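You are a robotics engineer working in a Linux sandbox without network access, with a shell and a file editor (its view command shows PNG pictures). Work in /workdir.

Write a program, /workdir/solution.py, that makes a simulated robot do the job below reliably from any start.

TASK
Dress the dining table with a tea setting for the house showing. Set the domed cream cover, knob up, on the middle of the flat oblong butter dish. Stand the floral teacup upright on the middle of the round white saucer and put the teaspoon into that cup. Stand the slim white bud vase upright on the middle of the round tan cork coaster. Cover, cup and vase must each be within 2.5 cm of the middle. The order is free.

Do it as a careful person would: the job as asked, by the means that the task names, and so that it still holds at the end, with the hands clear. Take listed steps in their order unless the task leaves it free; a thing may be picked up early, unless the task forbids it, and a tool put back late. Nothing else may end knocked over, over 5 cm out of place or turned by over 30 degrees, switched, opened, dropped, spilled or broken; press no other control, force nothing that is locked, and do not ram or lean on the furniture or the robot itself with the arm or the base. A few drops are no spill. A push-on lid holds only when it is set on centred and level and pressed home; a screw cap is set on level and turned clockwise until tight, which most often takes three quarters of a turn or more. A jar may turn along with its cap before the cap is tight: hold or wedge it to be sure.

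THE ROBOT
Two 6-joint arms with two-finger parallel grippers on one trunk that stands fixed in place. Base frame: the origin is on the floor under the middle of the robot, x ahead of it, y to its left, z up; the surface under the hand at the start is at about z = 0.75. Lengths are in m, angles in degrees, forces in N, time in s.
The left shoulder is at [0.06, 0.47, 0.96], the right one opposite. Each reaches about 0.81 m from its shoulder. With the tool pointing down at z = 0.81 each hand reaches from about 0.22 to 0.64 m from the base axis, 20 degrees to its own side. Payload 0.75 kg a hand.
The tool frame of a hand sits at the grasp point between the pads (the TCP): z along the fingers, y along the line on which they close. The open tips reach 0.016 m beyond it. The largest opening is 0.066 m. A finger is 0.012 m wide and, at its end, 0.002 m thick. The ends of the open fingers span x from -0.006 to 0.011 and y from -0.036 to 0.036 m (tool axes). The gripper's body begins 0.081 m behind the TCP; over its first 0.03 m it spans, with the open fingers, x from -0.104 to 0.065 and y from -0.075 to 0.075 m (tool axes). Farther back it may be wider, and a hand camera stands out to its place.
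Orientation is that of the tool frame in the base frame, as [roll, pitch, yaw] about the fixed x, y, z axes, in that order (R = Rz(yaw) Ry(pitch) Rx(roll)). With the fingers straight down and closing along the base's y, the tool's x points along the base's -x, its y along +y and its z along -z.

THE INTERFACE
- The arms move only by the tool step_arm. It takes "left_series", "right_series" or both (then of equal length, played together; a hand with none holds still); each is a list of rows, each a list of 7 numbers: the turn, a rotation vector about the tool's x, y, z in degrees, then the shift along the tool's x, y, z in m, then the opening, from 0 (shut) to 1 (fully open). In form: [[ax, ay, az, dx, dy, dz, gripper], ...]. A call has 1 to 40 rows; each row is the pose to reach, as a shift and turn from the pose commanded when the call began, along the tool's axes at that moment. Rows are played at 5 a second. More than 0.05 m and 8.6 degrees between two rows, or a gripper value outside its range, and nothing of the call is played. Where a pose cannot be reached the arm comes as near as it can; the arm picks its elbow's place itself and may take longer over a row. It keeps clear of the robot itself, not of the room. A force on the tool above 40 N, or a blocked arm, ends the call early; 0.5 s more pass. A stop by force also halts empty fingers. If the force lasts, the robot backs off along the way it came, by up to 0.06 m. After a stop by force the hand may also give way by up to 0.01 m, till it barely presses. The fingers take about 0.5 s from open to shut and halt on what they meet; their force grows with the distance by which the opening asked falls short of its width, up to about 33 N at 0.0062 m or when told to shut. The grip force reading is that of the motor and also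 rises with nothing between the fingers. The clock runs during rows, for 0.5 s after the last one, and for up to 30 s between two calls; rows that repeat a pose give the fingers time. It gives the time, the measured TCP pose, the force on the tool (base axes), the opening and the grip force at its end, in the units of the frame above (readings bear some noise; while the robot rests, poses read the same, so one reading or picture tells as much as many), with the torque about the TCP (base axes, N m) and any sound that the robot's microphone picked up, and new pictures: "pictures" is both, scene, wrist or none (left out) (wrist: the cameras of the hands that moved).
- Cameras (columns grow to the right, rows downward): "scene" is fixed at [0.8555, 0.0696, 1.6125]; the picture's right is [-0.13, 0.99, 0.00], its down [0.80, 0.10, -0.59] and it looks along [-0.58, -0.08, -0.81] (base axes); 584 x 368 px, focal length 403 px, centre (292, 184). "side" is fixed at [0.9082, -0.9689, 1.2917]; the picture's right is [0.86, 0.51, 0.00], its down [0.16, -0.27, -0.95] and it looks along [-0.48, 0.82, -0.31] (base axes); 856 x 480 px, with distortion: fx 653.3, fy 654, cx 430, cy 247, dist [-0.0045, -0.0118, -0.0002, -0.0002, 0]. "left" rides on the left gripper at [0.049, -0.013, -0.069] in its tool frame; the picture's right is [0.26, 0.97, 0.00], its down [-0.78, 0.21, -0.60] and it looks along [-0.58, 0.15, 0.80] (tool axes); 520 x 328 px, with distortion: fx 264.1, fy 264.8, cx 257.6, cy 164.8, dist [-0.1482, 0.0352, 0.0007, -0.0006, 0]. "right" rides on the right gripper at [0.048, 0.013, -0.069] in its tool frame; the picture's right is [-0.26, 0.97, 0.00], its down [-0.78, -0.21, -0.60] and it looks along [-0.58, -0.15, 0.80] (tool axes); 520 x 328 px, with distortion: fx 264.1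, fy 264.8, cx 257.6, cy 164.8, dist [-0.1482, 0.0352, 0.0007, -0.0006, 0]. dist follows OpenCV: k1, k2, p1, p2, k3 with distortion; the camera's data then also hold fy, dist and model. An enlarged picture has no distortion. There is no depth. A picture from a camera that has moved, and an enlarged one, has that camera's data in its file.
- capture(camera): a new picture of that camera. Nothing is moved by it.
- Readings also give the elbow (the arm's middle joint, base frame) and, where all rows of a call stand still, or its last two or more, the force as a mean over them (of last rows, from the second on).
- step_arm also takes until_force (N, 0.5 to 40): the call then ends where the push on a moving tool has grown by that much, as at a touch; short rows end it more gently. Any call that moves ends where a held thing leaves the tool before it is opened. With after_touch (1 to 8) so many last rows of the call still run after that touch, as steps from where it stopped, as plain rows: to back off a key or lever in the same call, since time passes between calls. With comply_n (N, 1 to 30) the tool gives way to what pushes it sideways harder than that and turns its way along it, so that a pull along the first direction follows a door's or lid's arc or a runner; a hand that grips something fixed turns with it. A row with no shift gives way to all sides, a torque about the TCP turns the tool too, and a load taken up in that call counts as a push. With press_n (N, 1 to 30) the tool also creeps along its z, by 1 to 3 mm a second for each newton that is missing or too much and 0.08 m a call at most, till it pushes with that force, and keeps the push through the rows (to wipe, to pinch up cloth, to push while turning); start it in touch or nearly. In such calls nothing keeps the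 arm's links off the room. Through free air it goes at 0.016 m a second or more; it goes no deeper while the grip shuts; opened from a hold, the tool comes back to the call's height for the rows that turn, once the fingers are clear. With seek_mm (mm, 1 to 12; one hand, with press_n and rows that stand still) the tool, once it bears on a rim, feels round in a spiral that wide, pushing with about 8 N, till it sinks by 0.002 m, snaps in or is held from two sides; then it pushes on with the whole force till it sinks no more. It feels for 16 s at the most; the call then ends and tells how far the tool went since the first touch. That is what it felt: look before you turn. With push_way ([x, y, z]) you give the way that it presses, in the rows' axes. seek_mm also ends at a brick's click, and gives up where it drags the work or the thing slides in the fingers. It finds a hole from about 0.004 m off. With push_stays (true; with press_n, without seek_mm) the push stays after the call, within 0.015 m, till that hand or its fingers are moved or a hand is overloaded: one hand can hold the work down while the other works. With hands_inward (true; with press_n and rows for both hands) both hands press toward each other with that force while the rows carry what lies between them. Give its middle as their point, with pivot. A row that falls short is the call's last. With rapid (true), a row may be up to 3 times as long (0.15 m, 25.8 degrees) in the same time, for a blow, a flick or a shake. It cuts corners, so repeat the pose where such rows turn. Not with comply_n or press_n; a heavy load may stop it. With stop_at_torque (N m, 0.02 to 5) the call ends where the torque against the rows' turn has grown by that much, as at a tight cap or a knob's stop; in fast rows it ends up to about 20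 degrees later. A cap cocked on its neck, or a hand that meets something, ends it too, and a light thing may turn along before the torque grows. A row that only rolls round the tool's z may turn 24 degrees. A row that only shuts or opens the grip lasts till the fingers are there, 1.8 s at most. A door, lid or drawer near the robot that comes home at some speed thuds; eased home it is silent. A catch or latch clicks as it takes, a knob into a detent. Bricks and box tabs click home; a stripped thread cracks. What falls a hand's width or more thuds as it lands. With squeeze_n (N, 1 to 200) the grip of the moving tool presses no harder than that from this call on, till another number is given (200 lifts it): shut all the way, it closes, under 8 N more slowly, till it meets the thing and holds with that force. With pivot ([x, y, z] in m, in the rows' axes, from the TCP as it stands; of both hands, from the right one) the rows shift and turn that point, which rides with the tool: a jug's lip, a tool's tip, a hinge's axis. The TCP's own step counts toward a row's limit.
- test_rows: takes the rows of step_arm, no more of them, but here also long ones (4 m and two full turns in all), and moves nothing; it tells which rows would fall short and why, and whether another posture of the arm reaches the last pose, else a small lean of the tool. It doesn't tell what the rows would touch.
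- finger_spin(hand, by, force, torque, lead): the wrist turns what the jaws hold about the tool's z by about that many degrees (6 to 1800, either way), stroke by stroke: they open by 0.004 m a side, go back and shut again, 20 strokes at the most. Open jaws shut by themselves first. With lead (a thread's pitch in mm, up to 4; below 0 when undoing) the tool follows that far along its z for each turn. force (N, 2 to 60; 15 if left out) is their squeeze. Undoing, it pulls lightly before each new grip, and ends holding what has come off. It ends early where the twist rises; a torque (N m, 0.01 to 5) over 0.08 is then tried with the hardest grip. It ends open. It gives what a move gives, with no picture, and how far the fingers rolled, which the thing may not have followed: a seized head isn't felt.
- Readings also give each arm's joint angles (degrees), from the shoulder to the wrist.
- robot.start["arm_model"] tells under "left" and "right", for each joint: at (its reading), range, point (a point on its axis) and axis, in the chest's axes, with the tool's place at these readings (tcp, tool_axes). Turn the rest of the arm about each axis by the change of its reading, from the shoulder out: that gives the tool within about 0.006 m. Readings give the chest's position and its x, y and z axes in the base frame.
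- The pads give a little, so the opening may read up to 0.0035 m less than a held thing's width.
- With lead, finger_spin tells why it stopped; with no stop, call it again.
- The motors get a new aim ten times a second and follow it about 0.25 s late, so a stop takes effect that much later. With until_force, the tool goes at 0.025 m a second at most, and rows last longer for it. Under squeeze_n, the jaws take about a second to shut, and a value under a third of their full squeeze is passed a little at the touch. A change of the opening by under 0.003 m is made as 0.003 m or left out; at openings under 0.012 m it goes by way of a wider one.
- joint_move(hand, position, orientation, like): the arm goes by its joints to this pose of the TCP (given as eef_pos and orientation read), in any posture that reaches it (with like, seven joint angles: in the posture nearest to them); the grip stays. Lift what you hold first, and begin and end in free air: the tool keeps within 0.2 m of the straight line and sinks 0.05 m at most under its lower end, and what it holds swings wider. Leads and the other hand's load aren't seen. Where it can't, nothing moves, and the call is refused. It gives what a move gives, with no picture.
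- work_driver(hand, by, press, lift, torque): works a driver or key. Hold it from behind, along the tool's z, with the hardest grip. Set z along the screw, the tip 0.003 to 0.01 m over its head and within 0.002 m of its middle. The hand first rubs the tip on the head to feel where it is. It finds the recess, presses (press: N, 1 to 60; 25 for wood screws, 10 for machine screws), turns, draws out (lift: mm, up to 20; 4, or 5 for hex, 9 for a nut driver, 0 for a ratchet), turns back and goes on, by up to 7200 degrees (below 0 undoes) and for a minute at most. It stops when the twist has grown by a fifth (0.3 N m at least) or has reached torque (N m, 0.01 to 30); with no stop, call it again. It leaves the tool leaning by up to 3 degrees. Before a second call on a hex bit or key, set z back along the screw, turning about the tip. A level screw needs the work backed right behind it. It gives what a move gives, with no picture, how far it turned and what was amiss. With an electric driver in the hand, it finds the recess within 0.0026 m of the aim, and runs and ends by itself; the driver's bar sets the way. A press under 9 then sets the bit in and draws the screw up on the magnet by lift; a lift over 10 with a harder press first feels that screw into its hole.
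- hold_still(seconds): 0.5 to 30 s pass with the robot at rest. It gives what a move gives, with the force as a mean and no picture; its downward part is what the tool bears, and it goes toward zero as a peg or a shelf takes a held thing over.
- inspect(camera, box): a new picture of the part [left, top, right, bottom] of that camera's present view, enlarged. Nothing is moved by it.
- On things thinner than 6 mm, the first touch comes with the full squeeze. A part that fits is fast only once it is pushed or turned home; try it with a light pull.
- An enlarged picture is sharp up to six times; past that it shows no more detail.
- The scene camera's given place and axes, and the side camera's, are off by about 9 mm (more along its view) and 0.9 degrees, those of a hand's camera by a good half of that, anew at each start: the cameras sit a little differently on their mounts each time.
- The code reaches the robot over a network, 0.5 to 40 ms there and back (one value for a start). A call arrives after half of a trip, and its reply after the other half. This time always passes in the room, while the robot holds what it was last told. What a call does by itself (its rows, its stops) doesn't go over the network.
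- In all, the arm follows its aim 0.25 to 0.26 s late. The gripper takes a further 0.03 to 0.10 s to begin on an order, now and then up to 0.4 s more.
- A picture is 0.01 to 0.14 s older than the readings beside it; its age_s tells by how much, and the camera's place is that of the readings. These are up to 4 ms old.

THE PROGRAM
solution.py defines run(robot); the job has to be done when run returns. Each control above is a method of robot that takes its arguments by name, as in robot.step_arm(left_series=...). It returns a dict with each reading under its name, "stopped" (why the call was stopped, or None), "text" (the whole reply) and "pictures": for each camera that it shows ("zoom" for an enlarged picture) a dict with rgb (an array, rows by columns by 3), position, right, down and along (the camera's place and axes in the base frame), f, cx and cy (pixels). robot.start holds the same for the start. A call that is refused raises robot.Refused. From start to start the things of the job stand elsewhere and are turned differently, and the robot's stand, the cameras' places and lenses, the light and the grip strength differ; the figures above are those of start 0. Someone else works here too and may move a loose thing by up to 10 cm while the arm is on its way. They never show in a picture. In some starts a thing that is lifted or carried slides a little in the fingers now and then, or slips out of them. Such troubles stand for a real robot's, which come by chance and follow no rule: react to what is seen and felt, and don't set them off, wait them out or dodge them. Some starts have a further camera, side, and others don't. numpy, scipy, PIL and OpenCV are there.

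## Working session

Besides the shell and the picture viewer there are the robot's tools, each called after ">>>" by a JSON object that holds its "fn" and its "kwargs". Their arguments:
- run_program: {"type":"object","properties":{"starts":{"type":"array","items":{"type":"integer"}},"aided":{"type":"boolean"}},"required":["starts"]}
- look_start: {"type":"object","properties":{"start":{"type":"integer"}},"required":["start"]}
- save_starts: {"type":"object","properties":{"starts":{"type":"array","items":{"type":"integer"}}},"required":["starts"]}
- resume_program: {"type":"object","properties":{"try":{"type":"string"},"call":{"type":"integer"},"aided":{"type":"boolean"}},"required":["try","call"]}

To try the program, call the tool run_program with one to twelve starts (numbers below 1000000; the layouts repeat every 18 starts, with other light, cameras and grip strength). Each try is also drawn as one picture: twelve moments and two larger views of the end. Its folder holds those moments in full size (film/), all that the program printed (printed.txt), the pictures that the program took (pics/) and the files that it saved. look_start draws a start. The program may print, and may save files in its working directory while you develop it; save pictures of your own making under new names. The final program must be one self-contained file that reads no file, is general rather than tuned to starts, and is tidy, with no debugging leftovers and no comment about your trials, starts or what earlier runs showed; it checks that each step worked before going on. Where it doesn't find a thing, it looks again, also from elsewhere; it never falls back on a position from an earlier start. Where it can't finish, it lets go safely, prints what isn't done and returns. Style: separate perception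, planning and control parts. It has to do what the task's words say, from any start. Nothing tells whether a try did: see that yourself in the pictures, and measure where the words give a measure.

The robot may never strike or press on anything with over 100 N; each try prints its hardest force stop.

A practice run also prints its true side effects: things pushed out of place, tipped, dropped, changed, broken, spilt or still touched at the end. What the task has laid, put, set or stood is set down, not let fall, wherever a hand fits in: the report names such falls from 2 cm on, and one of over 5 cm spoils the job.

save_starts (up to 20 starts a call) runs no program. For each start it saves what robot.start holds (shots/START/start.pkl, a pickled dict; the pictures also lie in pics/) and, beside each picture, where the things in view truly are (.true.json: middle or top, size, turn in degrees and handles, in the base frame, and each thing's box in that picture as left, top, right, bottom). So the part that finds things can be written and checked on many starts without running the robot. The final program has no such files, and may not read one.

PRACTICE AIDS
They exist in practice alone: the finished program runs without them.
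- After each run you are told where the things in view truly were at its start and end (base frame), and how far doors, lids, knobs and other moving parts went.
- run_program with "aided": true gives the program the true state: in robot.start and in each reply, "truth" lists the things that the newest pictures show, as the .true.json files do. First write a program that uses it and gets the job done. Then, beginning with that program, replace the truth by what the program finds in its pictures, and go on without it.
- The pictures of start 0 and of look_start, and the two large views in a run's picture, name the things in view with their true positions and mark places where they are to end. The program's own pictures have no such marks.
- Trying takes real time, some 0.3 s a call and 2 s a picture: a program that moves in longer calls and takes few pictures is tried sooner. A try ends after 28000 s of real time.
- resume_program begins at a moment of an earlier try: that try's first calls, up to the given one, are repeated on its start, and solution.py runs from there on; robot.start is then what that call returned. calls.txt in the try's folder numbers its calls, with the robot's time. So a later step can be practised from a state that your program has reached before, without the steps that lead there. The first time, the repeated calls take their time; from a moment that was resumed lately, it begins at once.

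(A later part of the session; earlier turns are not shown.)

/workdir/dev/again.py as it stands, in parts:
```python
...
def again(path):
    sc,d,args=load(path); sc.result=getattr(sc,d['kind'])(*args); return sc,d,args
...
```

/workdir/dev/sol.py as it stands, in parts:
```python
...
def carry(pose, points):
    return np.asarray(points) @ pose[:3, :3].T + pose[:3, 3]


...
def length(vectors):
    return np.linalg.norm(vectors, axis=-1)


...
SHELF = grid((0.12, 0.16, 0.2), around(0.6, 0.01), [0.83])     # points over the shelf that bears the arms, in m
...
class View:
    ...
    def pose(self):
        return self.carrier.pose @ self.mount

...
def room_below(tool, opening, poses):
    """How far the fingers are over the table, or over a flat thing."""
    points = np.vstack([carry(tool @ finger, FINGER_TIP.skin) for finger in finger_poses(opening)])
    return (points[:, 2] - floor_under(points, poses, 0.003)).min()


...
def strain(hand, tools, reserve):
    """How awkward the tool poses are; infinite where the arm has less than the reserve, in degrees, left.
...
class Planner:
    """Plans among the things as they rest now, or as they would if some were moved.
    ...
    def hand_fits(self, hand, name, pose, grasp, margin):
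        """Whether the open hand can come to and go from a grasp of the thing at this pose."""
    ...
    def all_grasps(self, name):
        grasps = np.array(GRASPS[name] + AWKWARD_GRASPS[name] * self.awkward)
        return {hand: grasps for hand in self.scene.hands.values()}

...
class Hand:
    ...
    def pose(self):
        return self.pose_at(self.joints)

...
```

>>> {"fn": "run_program", "kwargs": {"starts": [149,151,159,150,144,160,152,154,145,148,155,161], "aided": true}}

```text
start 149: the program ran to its end; ended at 324 s after 198 calls; force stops 0; side effects: none; picture: runs/026_start149/film.png
truly, at the start (base frame, m): butter dish lid middle [0.537, 0.227, 0.787], turned 90.0 degrees; butter dish top [0.568, -0.087, 0.756], turned 98.0 degrees; floral teacup middle [0.378, 0.209, 0.783], turned 0.0 degrees; saucer top [0.327, 0.008, 0.755], turned 141.0 degrees; teaspoon middle [0.37, -0.152, 0.757], turned 0.0 degrees; bud vase middle [0.519, -0.273, 0.825], turned 120.0 degrees; coaster top [0.311, -0.293, 0.756], turned -179.0 degrees; gold-rimmed saucer middle [0.327, 0.008, 0.759], turned 141.0 degrees; coaster middle [0.311, -0.293, 0.753], turned -179.0 degrees
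truly, at the end (base frame, m): butter dish lid middle [0.57, -0.086, 0.794], turned 98.0 degrees; butter dish top [0.568, -0.087, 0.756], turned 98.0 degrees; floral teacup middle [0.336, 0.008, 0.788], turned 5.0 degrees; saucer top [0.327, 0.008, 0.755], turned 141.0 degrees; teaspoon middle [0.3, 0.027, 0.81], turned -45.0 degrees; bud vase middle [0.31, -0.293, 0.831], turned 115.0 degrees; coaster top [0.311, -0.293, 0.756], turned -179.0 degrees; coaster middle [0.311, -0.293, 0.753], turned -179.0 degrees
done: set the cover on the butter dish
done: stand the cup on the saucer
done: put the spoon into the cup
done: stand the vase on the coaster
end: cover 2 cup 5 spoon 41 vase 1
looks 41 cpu 75

start 151: the program ran to its end; ended at 381 s after 231 calls; force stops 0; side effects: none; picture: runs/026_start151/film.png
truly, at the start (base frame, m): butter dish lid middle [0.537, 0.187, 0.787], turned 90.0 degrees; butter dish top [0.574, -0.064, 0.756], turned 84.0 degrees; floral teacup middle [0.38, 0.136, 0.783], turned 0.0 degrees; saucer top [0.363, -0.024, 0.755], turned 103.0 degrees; teaspoon middle [0.347, -0.163, 0.757], turned -178.0 degrees; bud vase middle [0.564, -0.222, 0.825], turned 8.0 degrees; coaster top [0.428, -0.266, 0.756], turned 100.0 degrees; gold-rimmed saucer middle [0.363, -0.024, 0.759], turned 103.0 degrees; butter dish middle [0.574, -0.064, 0.758], turned 84.0 degrees; coaster middle [0.428, -0.266, 0.753], turned 100.0 degrees
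truly, at the end (base frame, m): butter dish lid middle [0.575, -0.062, 0.794], turned 84.0 degrees; butter dish top [0.574, -0.064, 0.756], turned 84.0 degrees; floral teacup middle [0.374, -0.027, 0.788], turned -8.0 degrees; saucer top [0.363, -0.024, 0.755], turned 103.0 degrees; teaspoon middle [0.39, -0.014, 0.811], turned -158.0 degrees; bud vase middle [0.429, -0.266, 0.831], turned 16.0 degrees; coaster top [0.428, -0.266, 0.756], turned 100.0 degrees; coaster middle [0.428, -0.266, 0.753], turned 100.0 degrees
the left hand does not get where it is sent
done: set the cover on the butter dish
done: stand the cup on the saucer
done: put the spoon into the cup
done: stand the vase on the coaster
end: cover 2 cup 3 spoon 21 vase 1
looks 44 cpu 102

start 159: the program ran to its end; ended at 265 s after 155 calls; force stops 0; side effects: none; picture: runs/026_start159/film.png
truly, at the start (base frame, m): butter dish lid middle [0.592, 0.312, 0.787], turned 90.0 degrees; butter dish top [0.609, -0.013, 0.756], turned 98.0 degrees; floral teacup middle [0.545, 0.172, 0.783], turned 0.0 degrees; saucer top [0.359, 0.133, 0.755], turned 98.0 degrees; teaspoon middle [0.384, -0.019, 0.757], turned -23.0 degrees; bud vase middle [0.596, -0.276, 0.825], turned 33.0 degrees; coaster top [0.424, -0.291, 0.756], turned 165.0 degrees; coaster middle [0.424, -0.291, 0.753], turned 165.0 degrees; gold-rimmed saucer middle [0.359, 0.133, 0.759], turned 98.0 degrees; butter dish middle [0.609, -0.013, 0.758], turned 98.0 degrees
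truly, at the end (base frame, m): butter dish lid middle [0.611, -0.014, 0.794], turned 97.0 degrees; butter dish top [0.609, -0.013, 0.756], turned 98.0 degrees; floral teacup middle [0.369, 0.131, 0.788], turned -2.0 degrees; saucer top [0.359, 0.133, 0.755], turned 98.0 degrees; teaspoon middle [0.325, 0.125, 0.811], turned 13.0 degrees; bud vase middle [0.422, -0.292, 0.831], turned 25.0 degrees; coaster top [0.424, -0.291, 0.756], turned 165.0 degrees; coaster middle [0.424, -0.291, 0.753], turned 165.0 degrees
done: set the cover on the butter dish
done: stand the cup on the saucer
done: put the spoon into the cup
done: stand the vase on the coaster
end: cover 2 cup 5 spoon 44 vase 2
looks 33 cpu 68

start 150: the program ran to its end; ended at 378 s after 225 calls; force stops 0; side effects: none; picture: runs/026_start150/film.png
truly, at the start (base frame, m): butter dish lid middle [0.619, 0.186, 0.787], turned 90.0 degrees; butter dish top [0.59, -0.097, 0.756], turned 90.0 degrees; floral teacup middle [0.45, 0.132, 0.783], turned 0.0 degrees; saucer top [0.432, -0.145, 0.755], turned -170.0 degrees; teaspoon middle [0.291, -0.179, 0.757], turned 96.0 degrees; bud vase middle [0.594, -0.241, 0.825], turned -5.0 degrees; coaster top [0.47, -0.366, 0.756], turned -157.0 degrees; coaster middle [0.47, -0.366, 0.753], turned -157.0 degrees; gold-rimmed saucer middle [0.432, -0.145, 0.759], turned -170.0 degrees; butter dish middle [0.59, -0.097, 0.758], turned 90.0 degrees
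truly, at the end (base frame, m): butter dish lid middle [0.591, -0.096, 0.794], turned -89.0 degrees; butter dish top [0.59, -0.097, 0.756], turned 90.0 degrees; floral teacup middle [0.442, -0.146, 0.788], turned -1.0 degrees; saucer top [0.432, -0.145, 0.755], turned -170.0 degrees; teaspoon middle [0.414, -0.172, 0.811], turned 57.0 degrees; bud vase middle [0.467, -0.367, 0.831], turned -3.0 degrees; coaster top [0.47, -0.366, 0.756], turned -157.0 degrees; coaster middle [0.47, -0.366, 0.753], turned -157.0 degrees
done: set the cover on the butter dish
done: stand the cup on the saucer
done: put the spoon into the cup
done: stand the vase on the coaster
end: cover 1 cup 4 spoon 38 vase 3
looks 49 cpu 106

start 144: the program ran to its end; ended at 315 s after 172 calls; force stops 0; side effects: none; picture: runs/026_start144/film.png
truly, at the start (base frame, m): butter dish lid middle [0.555, 0.227, 0.787], turned 90.0 degrees; butter dish top [0.576, -0.008, 0.756], turned 94.0 degrees; floral teacup middle [0.325, 0.196, 0.783], turned 0.0 degrees; saucer top [0.39, 0.047, 0.755], turned 0.0 degrees; teaspoon middle [0.337, -0.064, 0.757], turned 5.0 degrees; bud vase middle [0.516, -0.227, 0.825], turned -13.0 degrees; coaster top [0.358, -0.203, 0.756], turned 74.0 degrees; coaster middle [0.358, -0.203, 0.753], turned 74.0 degrees; gold-rimmed saucer middle [0.39, 0.047, 0.759], turned 0.0 degrees; butter dish middle [0.576, -0.008, 0.758], turned 94.0 degrees
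truly, at the end (base frame, m): butter dish lid middle [0.579, -0.01, 0.794], turned 94.0 degrees; butter dish top [0.576, -0.008, 0.756], turned 94.0 degrees; floral teacup middle [0.401, 0.047, 0.788], turned 0.0 degrees; saucer top [0.39, 0.047, 0.755], turned 0.0 degrees; teaspoon middle [0.405, 0.076, 0.813], turned -122.0 degrees; bud vase middle [0.358, -0.202, 0.831], turned -6.0 degrees; coaster top [0.358, -0.203, 0.756], turned 74.0 degrees; coaster middle [0.358, -0.203, 0.753], turned 74.0 degrees
the left hand does not get where it is sent
done: set the cover on the butter dish
done: stand the cup on the saucer
done: put the spoon into the cup
done: stand the vase on the coaster
end: cover 4 cup 3 spoon 29 vase 1
looks 36 cpu 90

start 160: the program ran to its end; ended at 273 s after 155 calls; force stops 0; side effects: none; picture: runs/026_start160/film.png
truly, at the start (base frame, m): butter dish lid middle [0.525, 0.286, 0.787], turned 90.0 degrees; butter dish top [0.532, 0.003, 0.756], turned 95.0 degrees; floral teacup middle [0.314, 0.343, 0.783], turned 0.0 degrees; saucer top [0.339, 0.06, 0.755], turned 0.0 degrees; teaspoon middle [0.319, -0.05, 0.757], turned 0.0 degrees; bud vase middle [0.496, -0.257, 0.825], turned -82.0 degrees; coaster top [0.347, -0.217, 0.756], turned 33.0 degrees; gold-rimmed saucer middle [0.339, 0.06, 0.759], turned 0.0 degrees; coaster middle [0.347, -0.217, 0.753], turned 33.0 degrees; butter dish middle [0.532, 0.003, 0.758], turned 95.0 degrees
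truly, at the end (base frame, m): butter dish lid middle [0.543, 0.007, 0.794], turned 95.0 degrees; butter dish top [0.537, 0.004, 0.756], turned 95.0 degrees; floral teacup middle [0.35, 0.06, 0.788], turned -2.0 degrees; saucer top [0.339, 0.06, 0.755], turned 0.0 degrees; teaspoon middle [0.307, 0.07, 0.811], turned -18.0 degrees; bud vase middle [0.344, -0.218, 0.831], turned -83.0 degrees; coaster top [0.347, -0.217, 0.756], turned 33.0 degrees; coaster middle [0.347, -0.217, 0.753], turned 33.0 degrees
done: set the cover on the butter dish
done: stand the cup on the saucer
done: put the spoon into the cup
done: stand the vase on the coaster
end: cover 7 cup 3 spoon 44 vase 3
looks 33 cpu 85

start 152: the program ran to its end; ended at 325 s after 197 calls; force stops 0; side effects: none; picture: runs/026_start152/film.png
truly, at the start (base frame, m): butter dish lid middle [0.511, 0.257, 0.787], turned 90.0 degrees; butter dish top [0.582, -0.093, 0.756], turned 87.0 degrees; floral teacup middle [0.301, 0.218, 0.783], turned 0.0 degrees; saucer top [0.366, -0.019, 0.755], turned 4.0 degrees; teaspoon middle [0.388, -0.15, 0.757], turned -172.0 degrees; bud vase middle [0.592, -0.29, 0.825], turned 162.0 degrees; coaster top [0.413, -0.302, 0.756], turned 163.0 degrees; gold-rimmed saucer middle [0.366, -0.019, 0.759], turned 4.0 degrees; coaster middle [0.413, -0.302, 0.753], turned 163.0 degrees; butter dish middle [0.582, -0.093, 0.758], turned 87.0 degrees
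truly, at the end (base frame, m): butter dish lid middle [0.584, -0.091, 0.794], turned 87.0 degrees; butter dish top [0.582, -0.093, 0.756], turned 87.0 degrees; floral teacup middle [0.377, -0.024, 0.788], turned -11.0 degrees; saucer top [0.366, -0.019, 0.755], turned 4.0 degrees; teaspoon middle [0.387, -0.003, 0.81], turned -145.0 degrees; bud vase middle [0.414, -0.302, 0.831], turned 169.0 degrees; coaster top [0.413, -0.302, 0.756], turned 163.0 degrees; coaster middle [0.413, -0.302, 0.753], turned 163.0 degrees
done: set the cover on the butter dish
done: stand the cup on the saucer
done: put the spoon into the cup
done: stand the vase on the coaster
end: cover 3 cup 4 spoon 23 vase 1
looks 41 cpu 81

start 154: the program ran to its end; ended at 264 s after 153 calls; force stops 0; side effects: none; picture: runs/026_start154/film.png
truly, at the start (base frame, m): butter dish lid middle [0.634, 0.251, 0.787], turned 90.0 degrees; butter dish top [0.59, 0.041, 0.756], turned 90.0 degrees; floral teacup middle [0.457, 0.249, 0.783], turned 0.0 degrees; saucer top [0.366, 0.062, 0.755], turned 147.0 degrees; teaspoon middle [0.348, -0.109, 0.757], turned -148.0 degrees; bud vase middle [0.588, -0.134, 0.825], turned -85.0 degrees; coaster top [0.404, -0.251, 0.756], turned -140.0 degrees; coaster middle [0.404, -0.251, 0.753], turned -140.0 degrees; gold-rimmed saucer middle [0.366, 0.062, 0.759], turned 147.0 degrees; butter dish middle [0.59, 0.041, 0.758], turned 90.0 degrees
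truly, at the end (base frame, m): butter dish lid middle [0.59, 0.04, 0.794], turned 90.0 degrees; butter dish top [0.59, 0.041, 0.756], turned 90.0 degrees; floral teacup middle [0.376, 0.061, 0.788], turned 1.0 degrees; saucer top [0.366, 0.062, 0.755], turned 147.0 degrees; teaspoon middle [0.381, 0.084, 0.81], turned -135.0 degrees; bud vase middle [0.402, -0.251, 0.831], turned -70.0 degrees; coaster top [0.404, -0.251, 0.756], turned -140.0 degrees; coaster middle [0.404, -0.251, 0.753], turned -140.0 degrees
done: set the cover on the butter dish
done: stand the cup on the saucer
done: put the spoon into the cup
done: stand the vase on the coaster
end: cover 1 cup 4 spoon 24 vase 2
looks 33 cpu 77

start 145: the program ran to its end; ended at 282 s after 160 calls; force stops 0; side effects: none; picture: runs/026_start145/film.png
truly, at the start (base frame, m): butter dish lid middle [0.578, 0.299, 0.787], turned 90.0 degrees; butter dish top [0.604, 0.076, 0.756], turned -116.0 degrees; floral teacup middle [0.357, 0.248, 0.783], turned 0.0 degrees; saucer top [0.418, 0.019, 0.755], turned 87.0 degrees; teaspoon middle [0.339, -0.118, 0.757], turned -178.0 degrees; bud vase middle [0.64, -0.25, 0.825], turned -116.0 degrees; coaster top [0.424, -0.21, 0.756], turned -107.0 degrees; gold-rimmed saucer middle [0.418, 0.019, 0.759], turned 87.0 degrees; coaster middle [0.424, -0.21, 0.753], turned -107.0 degrees; butter dish middle [0.604, 0.076, 0.758], turned -116.0 degrees
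truly, at the end (base frame, m): butter dish lid middle [0.605, 0.073, 0.794], turned 64.0 degrees; butter dish top [0.604, 0.076, 0.756], turned -116.0 degrees; floral teacup middle [0.428, 0.018, 0.788], turned 7.0 degrees; saucer top [0.418, 0.019, 0.755], turned 87.0 degrees; teaspoon middle [0.444, 0.02, 0.811], turned -173.0 degrees; bud vase middle [0.421, -0.206, 0.831], turned -131.0 degrees; coaster top [0.424, -0.21, 0.756], turned -107.0 degrees; coaster middle [0.424, -0.21, 0.753], turned -107.0 degrees
the table has changed on the way to the cover
done: set the cover on the butter dish
done: stand the cup on the saucer
done: put the spoon into the cup
done: stand the vase on the coaster
end: cover 3 cup 5 spoon 16 vase 5
looks 36 cpu 78

start 148: the program ran to its end; ended at 263 s after 152 calls; force stops 0; side effects: none; picture: runs/026_start148/film.png
truly, at the start (base frame, m): butter dish lid middle [0.524, 0.231, 0.787], turned 90.0 degrees; butter dish top [0.59, 0.04, 0.756], turned 90.0 degrees; floral teacup middle [0.35, 0.291, 0.783], turned 0.0 degrees; saucer top [0.36, 0.097, 0.755], turned 178.0 degrees; teaspoon middle [0.378, -0.053, 0.757], turned 180.0 degrees; bud vase middle [0.512, -0.23, 0.825], turned -20.0 degrees; coaster top [0.312, -0.139, 0.756], turned -102.0 degrees; coaster middle [0.312, -0.139, 0.753], turned -102.0 degrees; gold-rimmed saucer middle [0.36, 0.097, 0.759], turned 178.0 degrees; butter dish middle [0.59, 0.04, 0.758], turned 90.0 degrees
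truly, at the end (base frame, m): butter dish lid middle [0.592, 0.04, 0.794], turned 89.0 degrees; butter dish top [0.59, 0.04, 0.756], turned 90.0 degrees; floral teacup middle [0.372, 0.096, 0.788], turned -1.0 degrees; saucer top [0.36, 0.097, 0.755], turned 178.0 degrees; teaspoon middle [0.386, 0.111, 0.811], turned -151.0 degrees; bud vase middle [0.313, -0.138, 0.831], turned -21.0 degrees; coaster top [0.312, -0.139, 0.756], turned -102.0 degrees
done: set the cover on the butter dish
done: stand the cup on the saucer
done: put the spoon into the cup
done: stand the vase on the coaster
end: cover 2 cup 2 spoon 21 vase 1
looks 33 cpu 75

start 155: the program ran to its end; ended at 498 s after 229 calls; force stops 0; side effects: none; picture: runs/026_start155/film.png
truly, at the start (base frame, m): butter dish lid middle [0.562, 0.286, 0.787], turned 90.0 degrees; butter dish top [0.59, -0.02, 0.756], turned 90.0 degrees; floral teacup middle [0.332, 0.23, 0.783], turned 0.0 degrees; saucer top [0.338, 0.027, 0.755], turned 65.0 degrees; teaspoon middle [0.42, -0.1, 0.757], turned 0.0 degrees; bud vase middle [0.508, -0.289, 0.825], turned 77.0 degrees; coaster top [0.379, -0.3, 0.756], turned -12.0 degrees; coaster middle [0.379, -0.3, 0.753], turned -12.0 degrees; gold-rimmed saucer middle [0.338, 0.027, 0.759], turned 65.0 degrees; butter dish middle [0.59, -0.02, 0.758], turned 90.0 degrees
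truly, at the end (base frame, m): butter dish lid middle [0.592, -0.019, 0.794], turned 91.0 degrees; floral teacup middle [0.35, 0.027, 0.788], turned -3.0 degrees; saucer top [0.338, 0.027, 0.755], turned 65.0 degrees; teaspoon middle [0.322, -0.054, 0.757], turned -32.0 degrees; bud vase middle [0.378, -0.301, 0.831], turned 73.0 degrees; coaster top [0.379, -0.3, 0.756], turned -12.0 degrees; coaster middle [0.379, -0.3, 0.753], turned -12.0 degrees
the right arm did not finish a move: stopped in row 10 (right hand): the held thing left the tool; the commanded pose is now the measured one
the spoon has slipped from the fingers
the right arm did not finish a move: stopped in row 11 (right hand): the held thing left the tool; the commanded pose is now the measured one
the spoon has slipped from the fingers
the table has changed on the way to the spoon
done: set the cover on the butter dish
done: stand the cup on the saucer
NOT done: put the spoon into the cup
done: stand the vase on the coaster
end: cover 2 cup 2 spoon 86 vase 1
looks 43 cpu 212

start 161: the program ran to its end; ended at 300 s after 174 calls; force stops 0; side effects: none; picture: runs/026_start161/film.png
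truly, at the start (base frame, m): butter dish lid middle [0.65, 0.246, 0.787], turned 90.0 degrees; butter dish top [0.59, -0.032, 0.756], turned 90.0 degrees; floral teacup middle [0.414, 0.224, 0.783], turned 0.0 degrees; saucer top [0.34, -0.072, 0.755], turned 8.0 degrees; teaspoon middle [0.46, -0.19, 0.757], turned -85.0 degrees; bud vase middle [0.687, -0.213, 0.825], turned -49.0 degrees; coaster top [0.331, -0.247, 0.756], turned 78.0 degrees; coaster middle [0.331, -0.247, 0.753], turned 78.0 degrees; gold-rimmed saucer middle [0.34, -0.072, 0.759], turned 8.0 degrees; butter dish middle [0.59, -0.032, 0.758], turned 90.0 degrees
truly, at the end (base frame, m): butter dish lid middle [0.591, -0.029, 0.794], turned 90.0 degrees; floral teacup middle [0.355, -0.071, 0.788], turned -5.0 degrees; saucer top [0.34, -0.072, 0.755], turned 8.0 degrees; teaspoon middle [0.312, -0.055, 0.812], turned -36.0 degrees; bud vase middle [0.332, -0.244, 0.831], turned -83.0 degrees; coaster top [0.331, -0.247, 0.756], turned 78.0 degrees; coaster middle [0.331, -0.247, 0.753], turned 78.0 degrees
the table has changed on the way to the cup
done: set the cover on the butter dish
done: stand the cup on the saucer
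done: put the spoon into the cup
done: stand the vase on the coaster
end: cover 3 cup 2 spoon 46 vase 3
looks 36 cpu 84
```

```bash
cd /workdir && awk '/plan spoon/{f=1} f' runs/026_start155/log.txt | grep -v "reach miss\| corr " | cut -c1-200 | head -120
```

```text
[86 155s] plan spoon right goal [317.  61. 810.] tilt 45 q [51. 27. 49. 49. 71. 77.] cpu 0.1
[89 162s] LOOK 18 dis:96/98 sau:97/- vas:87/99 coa:91/94 spo:74/86 cov:87/86 cup:82/-
[89 162s]     err [7.6 5.4 0. ] 
[92 166s] LOOK 19 dis:96/96 sau:97/- vas:87/- coa:91/97 spo:75/89 cov:88/84 cup:81/-
[92 166s]     err [7.6 5.7 0. ] coa[ 0.7 -3.4  0. ]
[99 175s] LOOK 20 dis:96/- sau:97/- vas:85/- coa:-/- spo:73/89 cov:88/- cup:82/-
[99 175s]     err [7.6 5.6 0. ] coa[ 0.7 -3.3  0. ]
[101 179s] shut width 6.8 z 766.5 tips 0.5 sag [ 0.   0.8  0.2  0.2 -0.2 -0.1] cpu 0.0
[101 179s] pick_up ok cpu 2.2
[102 181s] MOVED spoon [0.42, -0.1, 0.757] -> [0.42, -0.1, 0.774] yaw 0.0 0.0 tilt 1
[104 181s] LOOK 21 dis:96/- sau:97/- vas:87/- coa:-/- cov:88/- cup:82/- spo:71/92
[104 181s]     err [ 7.6  4.8 -0. ] spo[ 0.2 -0.9 -2.5]t1
[104 181s] safest_path heights 2 2 2 2 2 2 2 2 2 4 5 6 8 9 9 9 9 9 cpu 0.9
[105 186s] STOPPED stopped in row 10 (right hand): the held thing left the tool; the commanded pose is now the measured one | time: 186.4 left_eef_pos: [0.2963, 0.4505, 1.0983] left_orientation: [179.
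[105 186s] SETBACK in bring the right arm did not finish a move: stopped in row 10 (right hand): the held thing left the tool; the commanded pose is now the measured one
[106 188s] shut width 0.0 z 807.2 tips 41.2 sag [0.  0.8 0.  0.  0.  0. ] cpu 0.0
[106 188s] SETBACK in deliver the spoon has slipped from the fingers
[107 190s] open width 30.0 z 807.1 cpu 0.0
[114 198s] find spoon spots 4 -> [362. -92. 750.] 0.85 cpu 9.4
[114 198s] LOOK 22 dis:95/96/98/86 sau:97/99/93/93 vas:88/77/90/79 coa:91/88/96/72 cov:71/76/81/66 cup:77/78/77/82 spo:74/51/73/64
[114 198s]     err [ 7.5  5.1 -0. ] cov[-0.8  3.1 -0.5] spo[1.2 0.  0.2]t13
[114 198s] plan spoon right goal [317.  61. 810.] tilt 45 q [51. 27. 49. 49. 70. 77.] cpu 0.1
[117 216s] LOOK 23 dis:96/98 sau:97/95 vas:87/- coa:92/94 cov:87/67 cup:78/91 spo:75/84
[117 216s]     err [ 7.6  5.4 -0. ] spo[ 0.6 -0.9  0.2]t13
[120 220s] LOOK 24 dis:96/99 sau:98/- vas:85/- coa:91/99 cov:88/- cup:78/- spo:75/81
[120 220s]     err [7.6 5.4 0. ] spo[ 0.4 -0.6  0.2]t13
[123 223s] LOOK 25 dis:96/- sau:98/- vas:87/- coa:91/- cov:88/- cup:78/- spo:70/84
[123 223s]     err [7.6 5.4 0. ] spo[ 0.9 -0.1  0.2]t13
[128 232s] shut width 6.4 z 765.5 tips -0.5 sag [ 0.   0.1  0.1  0.3 -0.3 -0.1] cpu 0.0
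[128 232s] pick_up ok cpu 2.1
[129 234s] MOVED spoon [0.353, -0.095, 0.757] -> [0.352, -0.096, 0.771] yaw -8.0 -8.0 tilt 15
[131 234s] LOOK 26 dis:96/- sau:98/- vas:87/- coa:91/- cov:88/- cup:79/- spo:66/92
[131 234s]     err [ 7.6  5.3 -0. ] spo[ 1.5  0.  -0.7]t15
[131 234s] safest_path heights 2 2 4 5 6 6 6 6 6 8 9 9 9 9 9 9 9 9 9 cpu 0.9
[132 238s] STOPPED stopped in row 11 (right hand): the held thing left the tool; the commanded pose is now the measured one | time: 238.5 left_eef_pos: [0.2963, 0.4504, 1.0984] left_orientation: [179.
[132 238s] SETBACK in bring the right arm did not finish a move: stopped in row 11 (right hand): the held thing left the tool; the commanded pose is now the measured one
[133 240s] shut width 0.0 z 851.9 tips 85.9 sag [0.  0.8 0.  0.  0.  0. ] cpu 0.0
[133 240s] SETBACK in deliver the spoon has slipped from the fingers
[134 242s] open width 30.0 z 851.5 cpu 0.0
[141 250s] find spoon spots 4 -> [329. -51. 751.] 0.80 cpu 9.3
[141 250s] LOOK 27 dis:95/96/97/89 sau:97/98/93/92 vas:87/80/91/78 coa:91/90/97/81 cov:84/90/93/83 cup:80/77/74/82 spo:58/59/64/60
[141 250s]     err [6.7 4.9 0. ] spo[-0.5 -0.1  0.7]t13
[141 250s] plan spoon none cpu 0.2
[141 250s] plan spoon none cpu 0.2
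[141 250s] plan spoon none cpu 0.2
[141 250s] plan vase right goal [ 387. -296.  756.] tilt 0 q [28. 68. 99.  1. 60. -3.] cpu 0.0
[144 267s] LOOK 28 dis:95/- sau:97/- vas:89/99 coa:92/- cov:84/- cup:81/- spo:58/-
[144 267s]     err [6.7 5.  0. ] spo[-0.5 -0.2  0.7]t13
[148 270s] LOOK 29 dis:96/- sau:97/- vas:88/98 coa:92/- cov:84/- cup:80/- spo:58/-
[148 270s]     err [6.7 5.  0. ] spo[-0.5 -0.2  0.7]t13
[153 276s] LOOK 30 dis:96/- sau:97/- vas:85/96 coa:92/- cov:84/- cup:80/- spo:58/-
[153 276s]     err [6.8 5.  0. ] spo[-0.6 -0.2  0.7]t13
[154 279s] shut width 28.0 z 880.4 tips 114.3 sag [ 0.2  0.1 -0.1 -0.8 -0.1  0.6] cpu 0.0
[154 279s] pick_up ok cpu 1.7
[155 281s] MOVED vase [0.508, -0.289, 0.825] -> [0.507, -0.29, 0.856] yaw 77.0 77.0 tilt 1
[156 283s] MOVED vase [0.507, -0.29, 0.856] -> [0.508, -0.29, 0.863] yaw 77.0 77.0 tilt 0
[158 283s] LOOK 31 dis:96/- sau:97/- coa:92/- cov:84/- cup:80/- spo:58/- vas:91/93
[158 283s]     err [6.8 5.  0. ] spo[-0.6 -0.2  0.7]t13
[158 283s] safest_path heights 4 4 4 4 4 4 4 4 4 4 cpu 0.3
[161 289s] LOOK 32 dis:-/- sau:-/- coa:68/98 cov:-/- cup:95/- spo:63/63 vas:95/92
[161 289s]     err [ 6.9  5.3 -0. ] spo[ 0.8 -1.2  0.1]t13 vas[ 0.8  0.  -1. ]t1
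[165 293s] LOOK 33 dis:-/- sau:-/- coa:67/99 cov:-/- cup:93/- spo:76/62 vas:95/92
[165 293s]     err [ 6.8  5.4 -0. ] spo[-0.8  0.9  0.4]t13
[165 293s] bring ok cpu 1.8
[169 300s] open width 66.0 z 885.7 cpu 0.0
[171 300s] LOOK 34 dis:-/98 sau:-/- coa:72/99 cov:-/86 cup:93/- spo:77/- vas:93/93
[171 300s]     err [ 7.1  5.8 -0. ] spo[0.2 0.1 0.3]t13
[171 300s] set_down ok cpu 0.7
[171 300s] deliver ok cpu 3.2
[179 306s] find spoon spots 4 -> [333. -47. 757.] 0.67 cpu 4.9
[179 306s] LOOK 35 dis:96/96/98 sau:97/99/94 coa:83/82/93 cov:87/92/92 cup:80/74/77 spo:61/42/59 vas:86/71/83
[179 306s]     err [6.9 6.  0. ] spo[-10.2  10.4   0.4]t13
[179 306s] plan spoon none cpu 0.2
[179 306s] plan spoon none cpu 0.2
[179 306s] plan spoon none cpu 0.2
[179 306s] plan spoon none cpu 0.2
[179 306s] plan spoon none cpu 1.3
[179 306s] plan spoon none cpu 1.2
[185 324s] find spoon spots 4 -> [329. -48. 751.] 0.83 cpu 7.0
[185 324s] LOOK 36 dis:96/96/97 sau:98/88/94 coa:88/-/98 cov:88/75/84 cup:82/74/81 spo:63/65/68 vas:86/-/95
[185 324s]     err [ 7.7  6.4 -0. ] spo[-0.3  1.9 -0.8]t13
[185 324s] plan spoon none cpu 0.2
[185 324s] plan spoon none cpu 0.2
[185 324s] plan spoon none cpu 0.2
[185 324s] plan spoon none cpu 0.2
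[185 324s] plan spoon none cpu 1.3
[185 324s] plan spoon none cpu 1.1
[185 324s] aside cup left goal [500. 200. 750.] tilt 10 q [-39.  30.  50.   8.  76. -26.] cpu 1.6
[185 324s] plan spoon none cpu 0.8
[185 324s] aside cup left goal [500. 200. 750.] tilt 10 q [-39.  30.  50.   8.  76. -26.] cpu 1.8
[185 324s] plan spoon none cpu 0.8
[185 324s] aside cup left goal [500. 200. 750.] tilt 10 q [-39.  30.  50.   8.  76. -26.] cpu 2.2
[185 324s] plan spoon none cpu 0.8
[185 324s] aside cup left goal [500. 200. 750.] tilt 10 q [-39.  30.  50.   8.  76. -26.] cpu 2.4
[185 324s] plan spoon none cpu 0.7
[191 356s] find spoon spots 4 -> [403. -20. 758.] 0.48 cpu 4.3
[191 356s] LOOK 37 dis:94/93/96 sau:98/96/96 coa:88/81/97 cov:85/92/89 cup:77/71/76 spo:58/49/- vas:86/73/87
[191 356s]     err [8.4 6.6 0. ] spo[-13.3   8.    0.1]t13
[191 356s] plan spoon none cpu 0.2
[191 356s] plan spoon none cpu 0.2
[191 356s] plan spoon none cpu 0.2
[191 356s] plan spoon none cpu 0.2
[191 356s] plan spoon right goal [ 375. -125.  750.] tilt 29 q [ 54.  36.  76. -36.  53.  73.] cpu 1.7
[197 378s] find spoon spots 4 -> [396. -15. 757.] 0.54 cpu 2.5
[197 378s] LOOK 38 dis:95/- sau:98/- coa:89/- cov:86/- cup:80/92 spo:59/- vas:85/-
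[197 378s]     err [8.4 6.6 0. ] spo[1.4 1.7 0.1]t13
[197 378s] SETBACK in pick_up the table has changed on the way to the spoon
[204 386s] find spoon spots 4 -> [333. -46. 757.] 0.69 cpu 4.7
[204 386s] LOOK 39 dis:96/97/98 sau:98/98/93 coa:87/86/97 cov:86/91/94 cup:80/81/76 spo:58/47/55 vas:83/71/84
[204 386s]     err [7.9 6.3 0. ] spo[-12.   10.7   0.5]t13
[204 386s] plan spoon none cpu 0.2
[204 386s] plan spoon none cpu 0.2
[204 386s] plan spoon none cpu 0.2
[204 386s] plan spoon none cpu 0.2
[204 386s] plan spoon none cpu 1.3
[204 386s] plan spoon none cpu 1.2
[210 403s] find spoon spots 4 -> [335. -51. 751.] 0.72 cpu 6.1
[210 403s] LOOK 40 dis:96/98/98 sau:97/90/93 coa:89/-/98 cov:88/76/80 cup:81/74/81 spo:54/62/73 vas:85/-/94
[210 403s]     err [ 8.4  6.7 -0. ] spo[-9.1  5.  -0.7]t13
[210 403s] plan spoon none cpu 0.2
```

```bash
cd /workdir && for s in 151 144; do echo "== $s"; grep -B6 -A8 "SETBACK in reach the" runs/026_start$s/log.txt | cut -c1-200 | head -18; done
```

```text
== 151
[51 107s]     left corr [-0.8  0.9 -3.  -0.4 -0.  -0. ] w 51.3
[51 107s]     err [ 3.3 -1.4  0. ] 
[55 114s] reach miss [ 1.1 -0.   1.6  0.  -0.2  0.1] cpu 0.0
[57 114s] LOOK 11 dis:97/95 sau:-/- cov:98/95 vas:91/- coa:95/66 spo:49/- cup:-/-
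[57 114s]     left corr [0.1 1.1 1.  0.1 0.1 0.1] w 51.3
[57 114s]     err [ 3.5 -2.3  0. ] coa[-0.8 -3.   0. ]
[61 122s] SETBACK in reach the left hand does not get where it is sent
[61 122s] SETBACK in pick_up the left hand does not get where it is sent
[67 130s] find spoon spots 4 -> [ 350. -164.  750.] 0.71 cpu 2.4
[67 130s] LOOK 12 dis:96/97/97 sau:97/96/95 cov:97/95/90 vas:91/86/88 coa:92/86/97 spo:59/68/75 cup:83/81/82
[67 130s]     left corr [ 0.3 -0.9  0.9  0.1 -0.2 -0. ] w 65.6
[67 130s]     right corr [ 0.2 -0.3  0.1  0.   0.1 -0. ] w 66.0
[67 130s]     err [ 3.4 -2.   0. ] 
[67 130s] plan cover left goal [400. 125. 750.] tilt 0 q [-46.  43.  73.   2.  60. -46.] cpu 0.6
[70 141s] LOOK 13 dis:98/97 sau:95/99 cov:97/97 vas:84/- coa:-/- spo:-/- cup:-/-
== 144
[83 158s]     left corr [-0.9  1.8 -0.1 -0.2 -0.  -0.1] w 32.0
[83 158s]     err [1.2 6.5 0. ] 
[84 163s] reach miss [ 1.9 -0.1  0.9 -0.3  0.3  0.1] cpu 0.0
[86 163s] LOOK 19 dis:97/98 sau:96/94 coa:82/91 vas:85/- spo:68/87 cov:73/77 cup:86/-
[86 163s]     left corr [-0.7  0.4 -1.1 -0.1 -0.2 -0.5] w 32.0
[86 163s]     err [1.3 6.2 0. ] 
[88 167s] SETBACK in reach the left hand does not get where it is sent
[88 167s] SETBACK in pick_up the left hand does not get where it is sent
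[93 179s] LOOK 20 dis:94/94/97 sau:97/98/96 coa:88/81/92 vas:84/76/87 spo:76/72/87 cov:65/90/84 cup:83/78/78
[93 179s]     left corr [ 1.9 -2.   2.3  0.2  0.3  0.5] w 66.0
[93 179s]     right corr [-0.3 -0.1 -0.5  0.  -0.1 -0. ] w 66.0
[93 179s]     err [1.5 6.6 0. ] 
[93 179s] plan spoon right goal [409.  88. 810.] tilt 35 q [56. 26. 42.  1. 42.  5.] cpu 0.1
[96 187s] LOOK 21 dis:95/- sau:95/94 coa:86/98 vas:75/- spo:75/85 cov:69/- cup:83/94
[96 187s]     right corr [ 5.4  5.9 -1.4 -0.1  0.3 -0.1] w 32.0
```

```bash
cd /workdir && python3 - <<'EOF'
import cv2,numpy as np
a=[cv2.imread(f'runs/026_start155/look{n}.jpg') for n in (38,)]
import glob
print(sorted(glob.glob('runs/026_start155/film/*'))[-3:])
cv2.imwrite('/tmp/m.png',np.vstack(a))
EOF
sed -n '/^\[57 /,/^\[61 /p' runs/026_start151/log.txt | cut -c1-200; sed -n 56,63p runs/026_start151/calls.txt; sed -n 85,90p runs/026_start144/calls.txt
```

```text
['runs/026_start155/film/09_403s.png', 'runs/026_start155/film/10_461s.png', 'runs/026_start155/film/11_498s.png']
[57 114s] LOOK 11 dis:97/95 sau:-/- cov:98/95 vas:91/- coa:95/66 spo:49/- cup:-/-
[57 114s]     left corr [0.1 1.1 1.  0.1 0.1 0.1] w 51.3
[57 114s]     err [ 3.5 -2.3  0. ] coa[-0.8 -3.   0. ]
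[61 122s] SETBACK in reach the left hand does not get where it is sent
56 114.4 s capture
57 114.4 s capture
58 118.1 s step_arm
59 119.5 s step_arm
60 120.8 s step_arm
61 122.1 s step_arm
62 125.3 s step_arm
63 130.4 s step_arm
85 162.6 s capture
86 162.7 s capture
87 166.1 s step_arm
88 167.4 s step_arm
89 171.8 s step_arm
90 178.7 s step_arm
```

View /workdir/runs/026_start155/look38.jpg

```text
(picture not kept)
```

```bash
cd /workdir && for d in runs/01[4-9]_* runs/02[1-6]_*; do [ -f $d/printed.txt ] || continue; n=$(grep -A1 "held thing left" $d/printed.txt | grep -o "the [a-z]* has slipped" | awk '{print $2}' | tr '\n' ' '); o=$(grep -c "own drop" $d/printed.txt); f=$(grep -c "NOT done" $d/printed.txt); [ -n "$n" ] && echo "$d own=$o fail=$f: $n"; done; ls -d runs/01[4-9]_* runs/02[1-6]_* | wc -l
cd dev; cat > /tmp/t.py <<'EOF'
import sys; sys.path.insert(0,'/workdir/dev')
from again import *
sc,d,args=again(f'/workdir/runs/026_start155/state36.pkl')
P=Planner(sc,3,3,True); pose=sc.poses['spoon']; print(pose.round(3).tolist(), d['truth']['spoon'])
for x in (-0.07,-0.052,-0.03,-0.01,0.01,0.025,0.047): print(x,(length((carry(pose,(x,0,0))-sc.poses['saucer'][:3,3])[:2])*1e3-71.4).round(1))
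for hand,ch in P.all_grasps('spoon').items():
    ok=np.isfinite(strain(hand,pose@ch,3)); print(hand.side,len(ch),'reachable',ok.sum())
    r=np.array([room_below(pose@g,0.018,sc.poses) for g in ch[ok]]); print(' room',(r>-0.003).sum(),'fits',sum(P.hand_fits(hand,'spoon',pose,g,0.012) for g in ch[ok]))
    sol.SHELF=SHELF-np.array([1,0,0]); print(' fits without shelf',sum(P.hand_fits(hand,'spoon',pose,g,0.012) for g in ch[ok])); sol.SHELF=SHELF
EOF
OMP_NUM_THREADS=1 python3 /tmp/t.py
```

```text
runs/014_start27 own=0 fail=0: cover 
runs/017_start31 own=0 fail=0: cover 
runs/017_start33 own=0 fail=0: cover cover 
runs/017_start35 own=0 fail=0: cover 
runs/017_start45 own=0 fail=0: cover 
runs/018_start50 own=0 fail=3: spoon spoon spoon 
runs/018_start53 own=0 fail=0: spoon 
runs/018_start58 own=0 fail=0: cover 
runs/018_start59 own=0 fail=0: spoon 
runs/022_start15 own=3 fail=2: vase 
runs/025_start33 own=4 fail=0: cover 
runs/026_start155 own=0 fail=1: spoon spoon 
66
[[0.903, 0.43, 0.003, 0.329], [-0.43, 0.903, -0.007, -0.046], [-0.005, 0.005, 1.0, 0.749], [0.0, 0.0, 0.0, 1.0]] {'name': 'teaspoon', 'centre': [0.322, -0.054, 0.757], 'size': [0.14, 0.029, 0.014], 'yaw': -32.0, 'tilt': 13, 'foot_top_z': [0.747, 0.768], 'handles': [[0.305, -0.044, 0.757]]}
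-0.07 21.4
-0.052 12.8
-0.03 6.8
-0.01 6.5
0.01 11.2
0.025 17.5
0.047 30.2
left 208 reachable 61
 room 1 fits 0
 fits without shelf 1
right 208 reachable 100
 room 1 fits 0
 fits without shelf 1
```

```bash
cd /workdir && for d in runs/022_* runs/025_* runs/026_start155 runs/018_start5[039]; do echo -n "$d: "; grep -A4 "find spoon spots" $d/log.txt | grep "  err" | grep -o "spo\[[^]]*\]t[0-9]*" | sed -E 's/ +/ /g' | uniq | head -8 | tr '\n' ' '; echo; done; sed -n 132,142p runs/026_start155/calls.txt
```

```text
runs/022_start10: spo[1.7 0.8 0.2]t18 spo[-4. -0.9 0.2]t18 spo[-2.1 -0.4 0.2]t13 spo[-0.3 2.3 -1.4]t10 spo[-0. 1.8 -1.4]t10 spo[ 0. -0.4 -1.4]t10 spo[ 1.9 -1.4 0.4]t48 
runs/022_start12: spo[0.3 0.1 0.2]t5 spo[0.6 1.1 0.2]t13 spo[-2.4 0. 0.2]t13 spo[-2.1 -0.4 0.2]t18 spo[-2.8 -0.2 0.2]t18 spo[ 0.2 0.9 -1.8]t51 spo[-2.1 0.6 -3.7]t51 
runs/022_start15: spo[-1. -0.7 0.2]t18 
runs/022_start3: spo[248.9 21.1 15.7]t7 
runs/022_start6: spo[1.1 1.9 0.2]t3 spo[-1.2 3.7 0.2]t5 spo[ -0.2 103.6 1.1]t13 spo[ 1.1 -0.1 0.2]t13 spo[-0.5 2.2 0.2]t13 spo[-0.7 2.8 0.2]t13 spo[ 9.7 -1.6 5. ]t50 spo[-2.5 -1.3 -4.3]t48 
runs/022_start8: spo[0.3 0. 0.1]t5 spo[ 0. -0.8 0.2]t5 spo[-1. -0.3 -2.6]t52 
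runs/025_start0: spo[0.2 0.8 0.2]t5 spo[1.3 0.3 0.2]t18 spo[0.2 0.5 0.2]t18 spo[-1.2 -0.3 0.2]t18 spo[ 2.9 -1.2 0.2]t18 spo[-6.4 0.9 4.5]t48 spo[-0.3 -0.7 -8.4]t48 spo[-2.4 -0.5 -7.1]t48 
runs/025_start13: spo[ 2.2 -0.1 0.2]t13 spo[ 0. -3.4 0.2]t13 spo[ 1.1 -0.3 -0.7]t54 spo[ 1.7 -2.9 -1.8]t54 
runs/025_start16: spo[1.2 1.3 1.2]t18 spo[1.2 1. 0.2]t18 spo[ 0.2 -3.3 -11.4]t50 spo[ 0.9 -2.9 -11.4]t50 
runs/025_start2: spo[-0. -0.1 0.2]t18 spo[-0.1 0.4 0.2]t5 spo[-1.3 0.3 -7.8]t49 spo[-1.2 0.4 -8.6]t49 spo[-1.7 -3.3 -6. ]t49 
runs/025_start33: spo[-2.8 3.6 0.2]t18 spo[-2.7 2.8 0.2]t18 spo[-0.8 1.5 0.2]t18 spo[-0.2 -0.4 0.2]t18 spo[ 0.5 -0.3 0.2]t18 
runs/025_start5: spo[ 0.1 -0.7 0.2]t18 spo[ 0.6 -1.1 0.2]t18 spo[-1.3 -2.2 0.2]t18 spo[ 0.1 -1.1 0.2]t18 spo[ 2.6 -1.6 -4.5]t50 spo[ 2.3 -3.1 -6.1]t50 
runs/025_start7: spo[0.4 0. 0.2]t18 spo[0.5 0.5 0.2]t18 spo[0.6 0.6 0.2]t13 spo[-0.9 1. 0.2]t13 spo[-2.5 0.6 0.2]t13 spo[2.3 0.7 1.4]t48 spo[ 0.4 5.2 -4.1]t48 
runs/025_start9: spo[ 2.7 -0. 0.2]t18 spo[1.6 1. 0.2]t18 spo[1.8 1.9 0.2]t18 spo[-0.1 2.9 0.2]t18 spo[ 1. 0.7 -0.3]t50 spo[ 0.4 -6.7 -4.3]t50 
runs/026_start155: spo[1.2 0. 0.2]t13 spo[-0.5 -0.1 0.7]t13 spo[-10.2 10.4 0.4]t13 spo[-0.3 1.9 -0.8]t13 spo[-13.3 8. 0.1]t13 spo[1.4 1.7 0.1]t13 spo[-12. 10.7 0.5]t13 spo[-9.1 5. -0.7]t13 
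runs/018_start50: spo[0. 0. 0.2]t18 spo[0.8 0. 0.2]t18 spo[-0.5 0. 0.2]t13 spo[0.7 0.6 0.2]t13 spo[2.1 2.6 0.2]t13 spo[-0.2 3.6 0.2]t13 spo[-0.2 -0.1 0.2]t13 spo[15.4 -6.9 0.2]t13 
runs/018_start53: spo[-0.2 1.3 0.2]t18 spo[ 1.3 0.8 -1.7]t53 
runs/018_start59: spo[-0. 0.2 0.2]t2 
132 238.5 s step_arm
133 240.4 s step_arm
134 241.5 s step_arm
135 244.2 s step_arm
136 249.9 s step_arm
137 250.0 s capture
138 250.0 s capture
139 250.0 s capture
140 251.5 s capture
141 260.7 s inspect
142 266.9 s step_arm
```

```bash
cd /workdir && ls && wc -l src/*.py && ls runs | tail -20
```

```text
dev
pics
runs
shots
solution.py
src
start0
  110 src/00_head.py
  191 src/10_shapes.py
  409 src/20_perception.py
  398 src/25_scene.py
   56 src/30_kinematics.py
  423 src/35_planning.py
  160 src/40_control.py
  171 src/50_task.py
 1918 total
025_start0
025_start13
025_start16
025_start2
025_start33
025_start5
025_start7
025_start9
026_start144
026_start145
026_start148
026_start149
026_start150
026_start151
026_start152
026_start154
026_start155
026_start159
026_start160
026_start161
```

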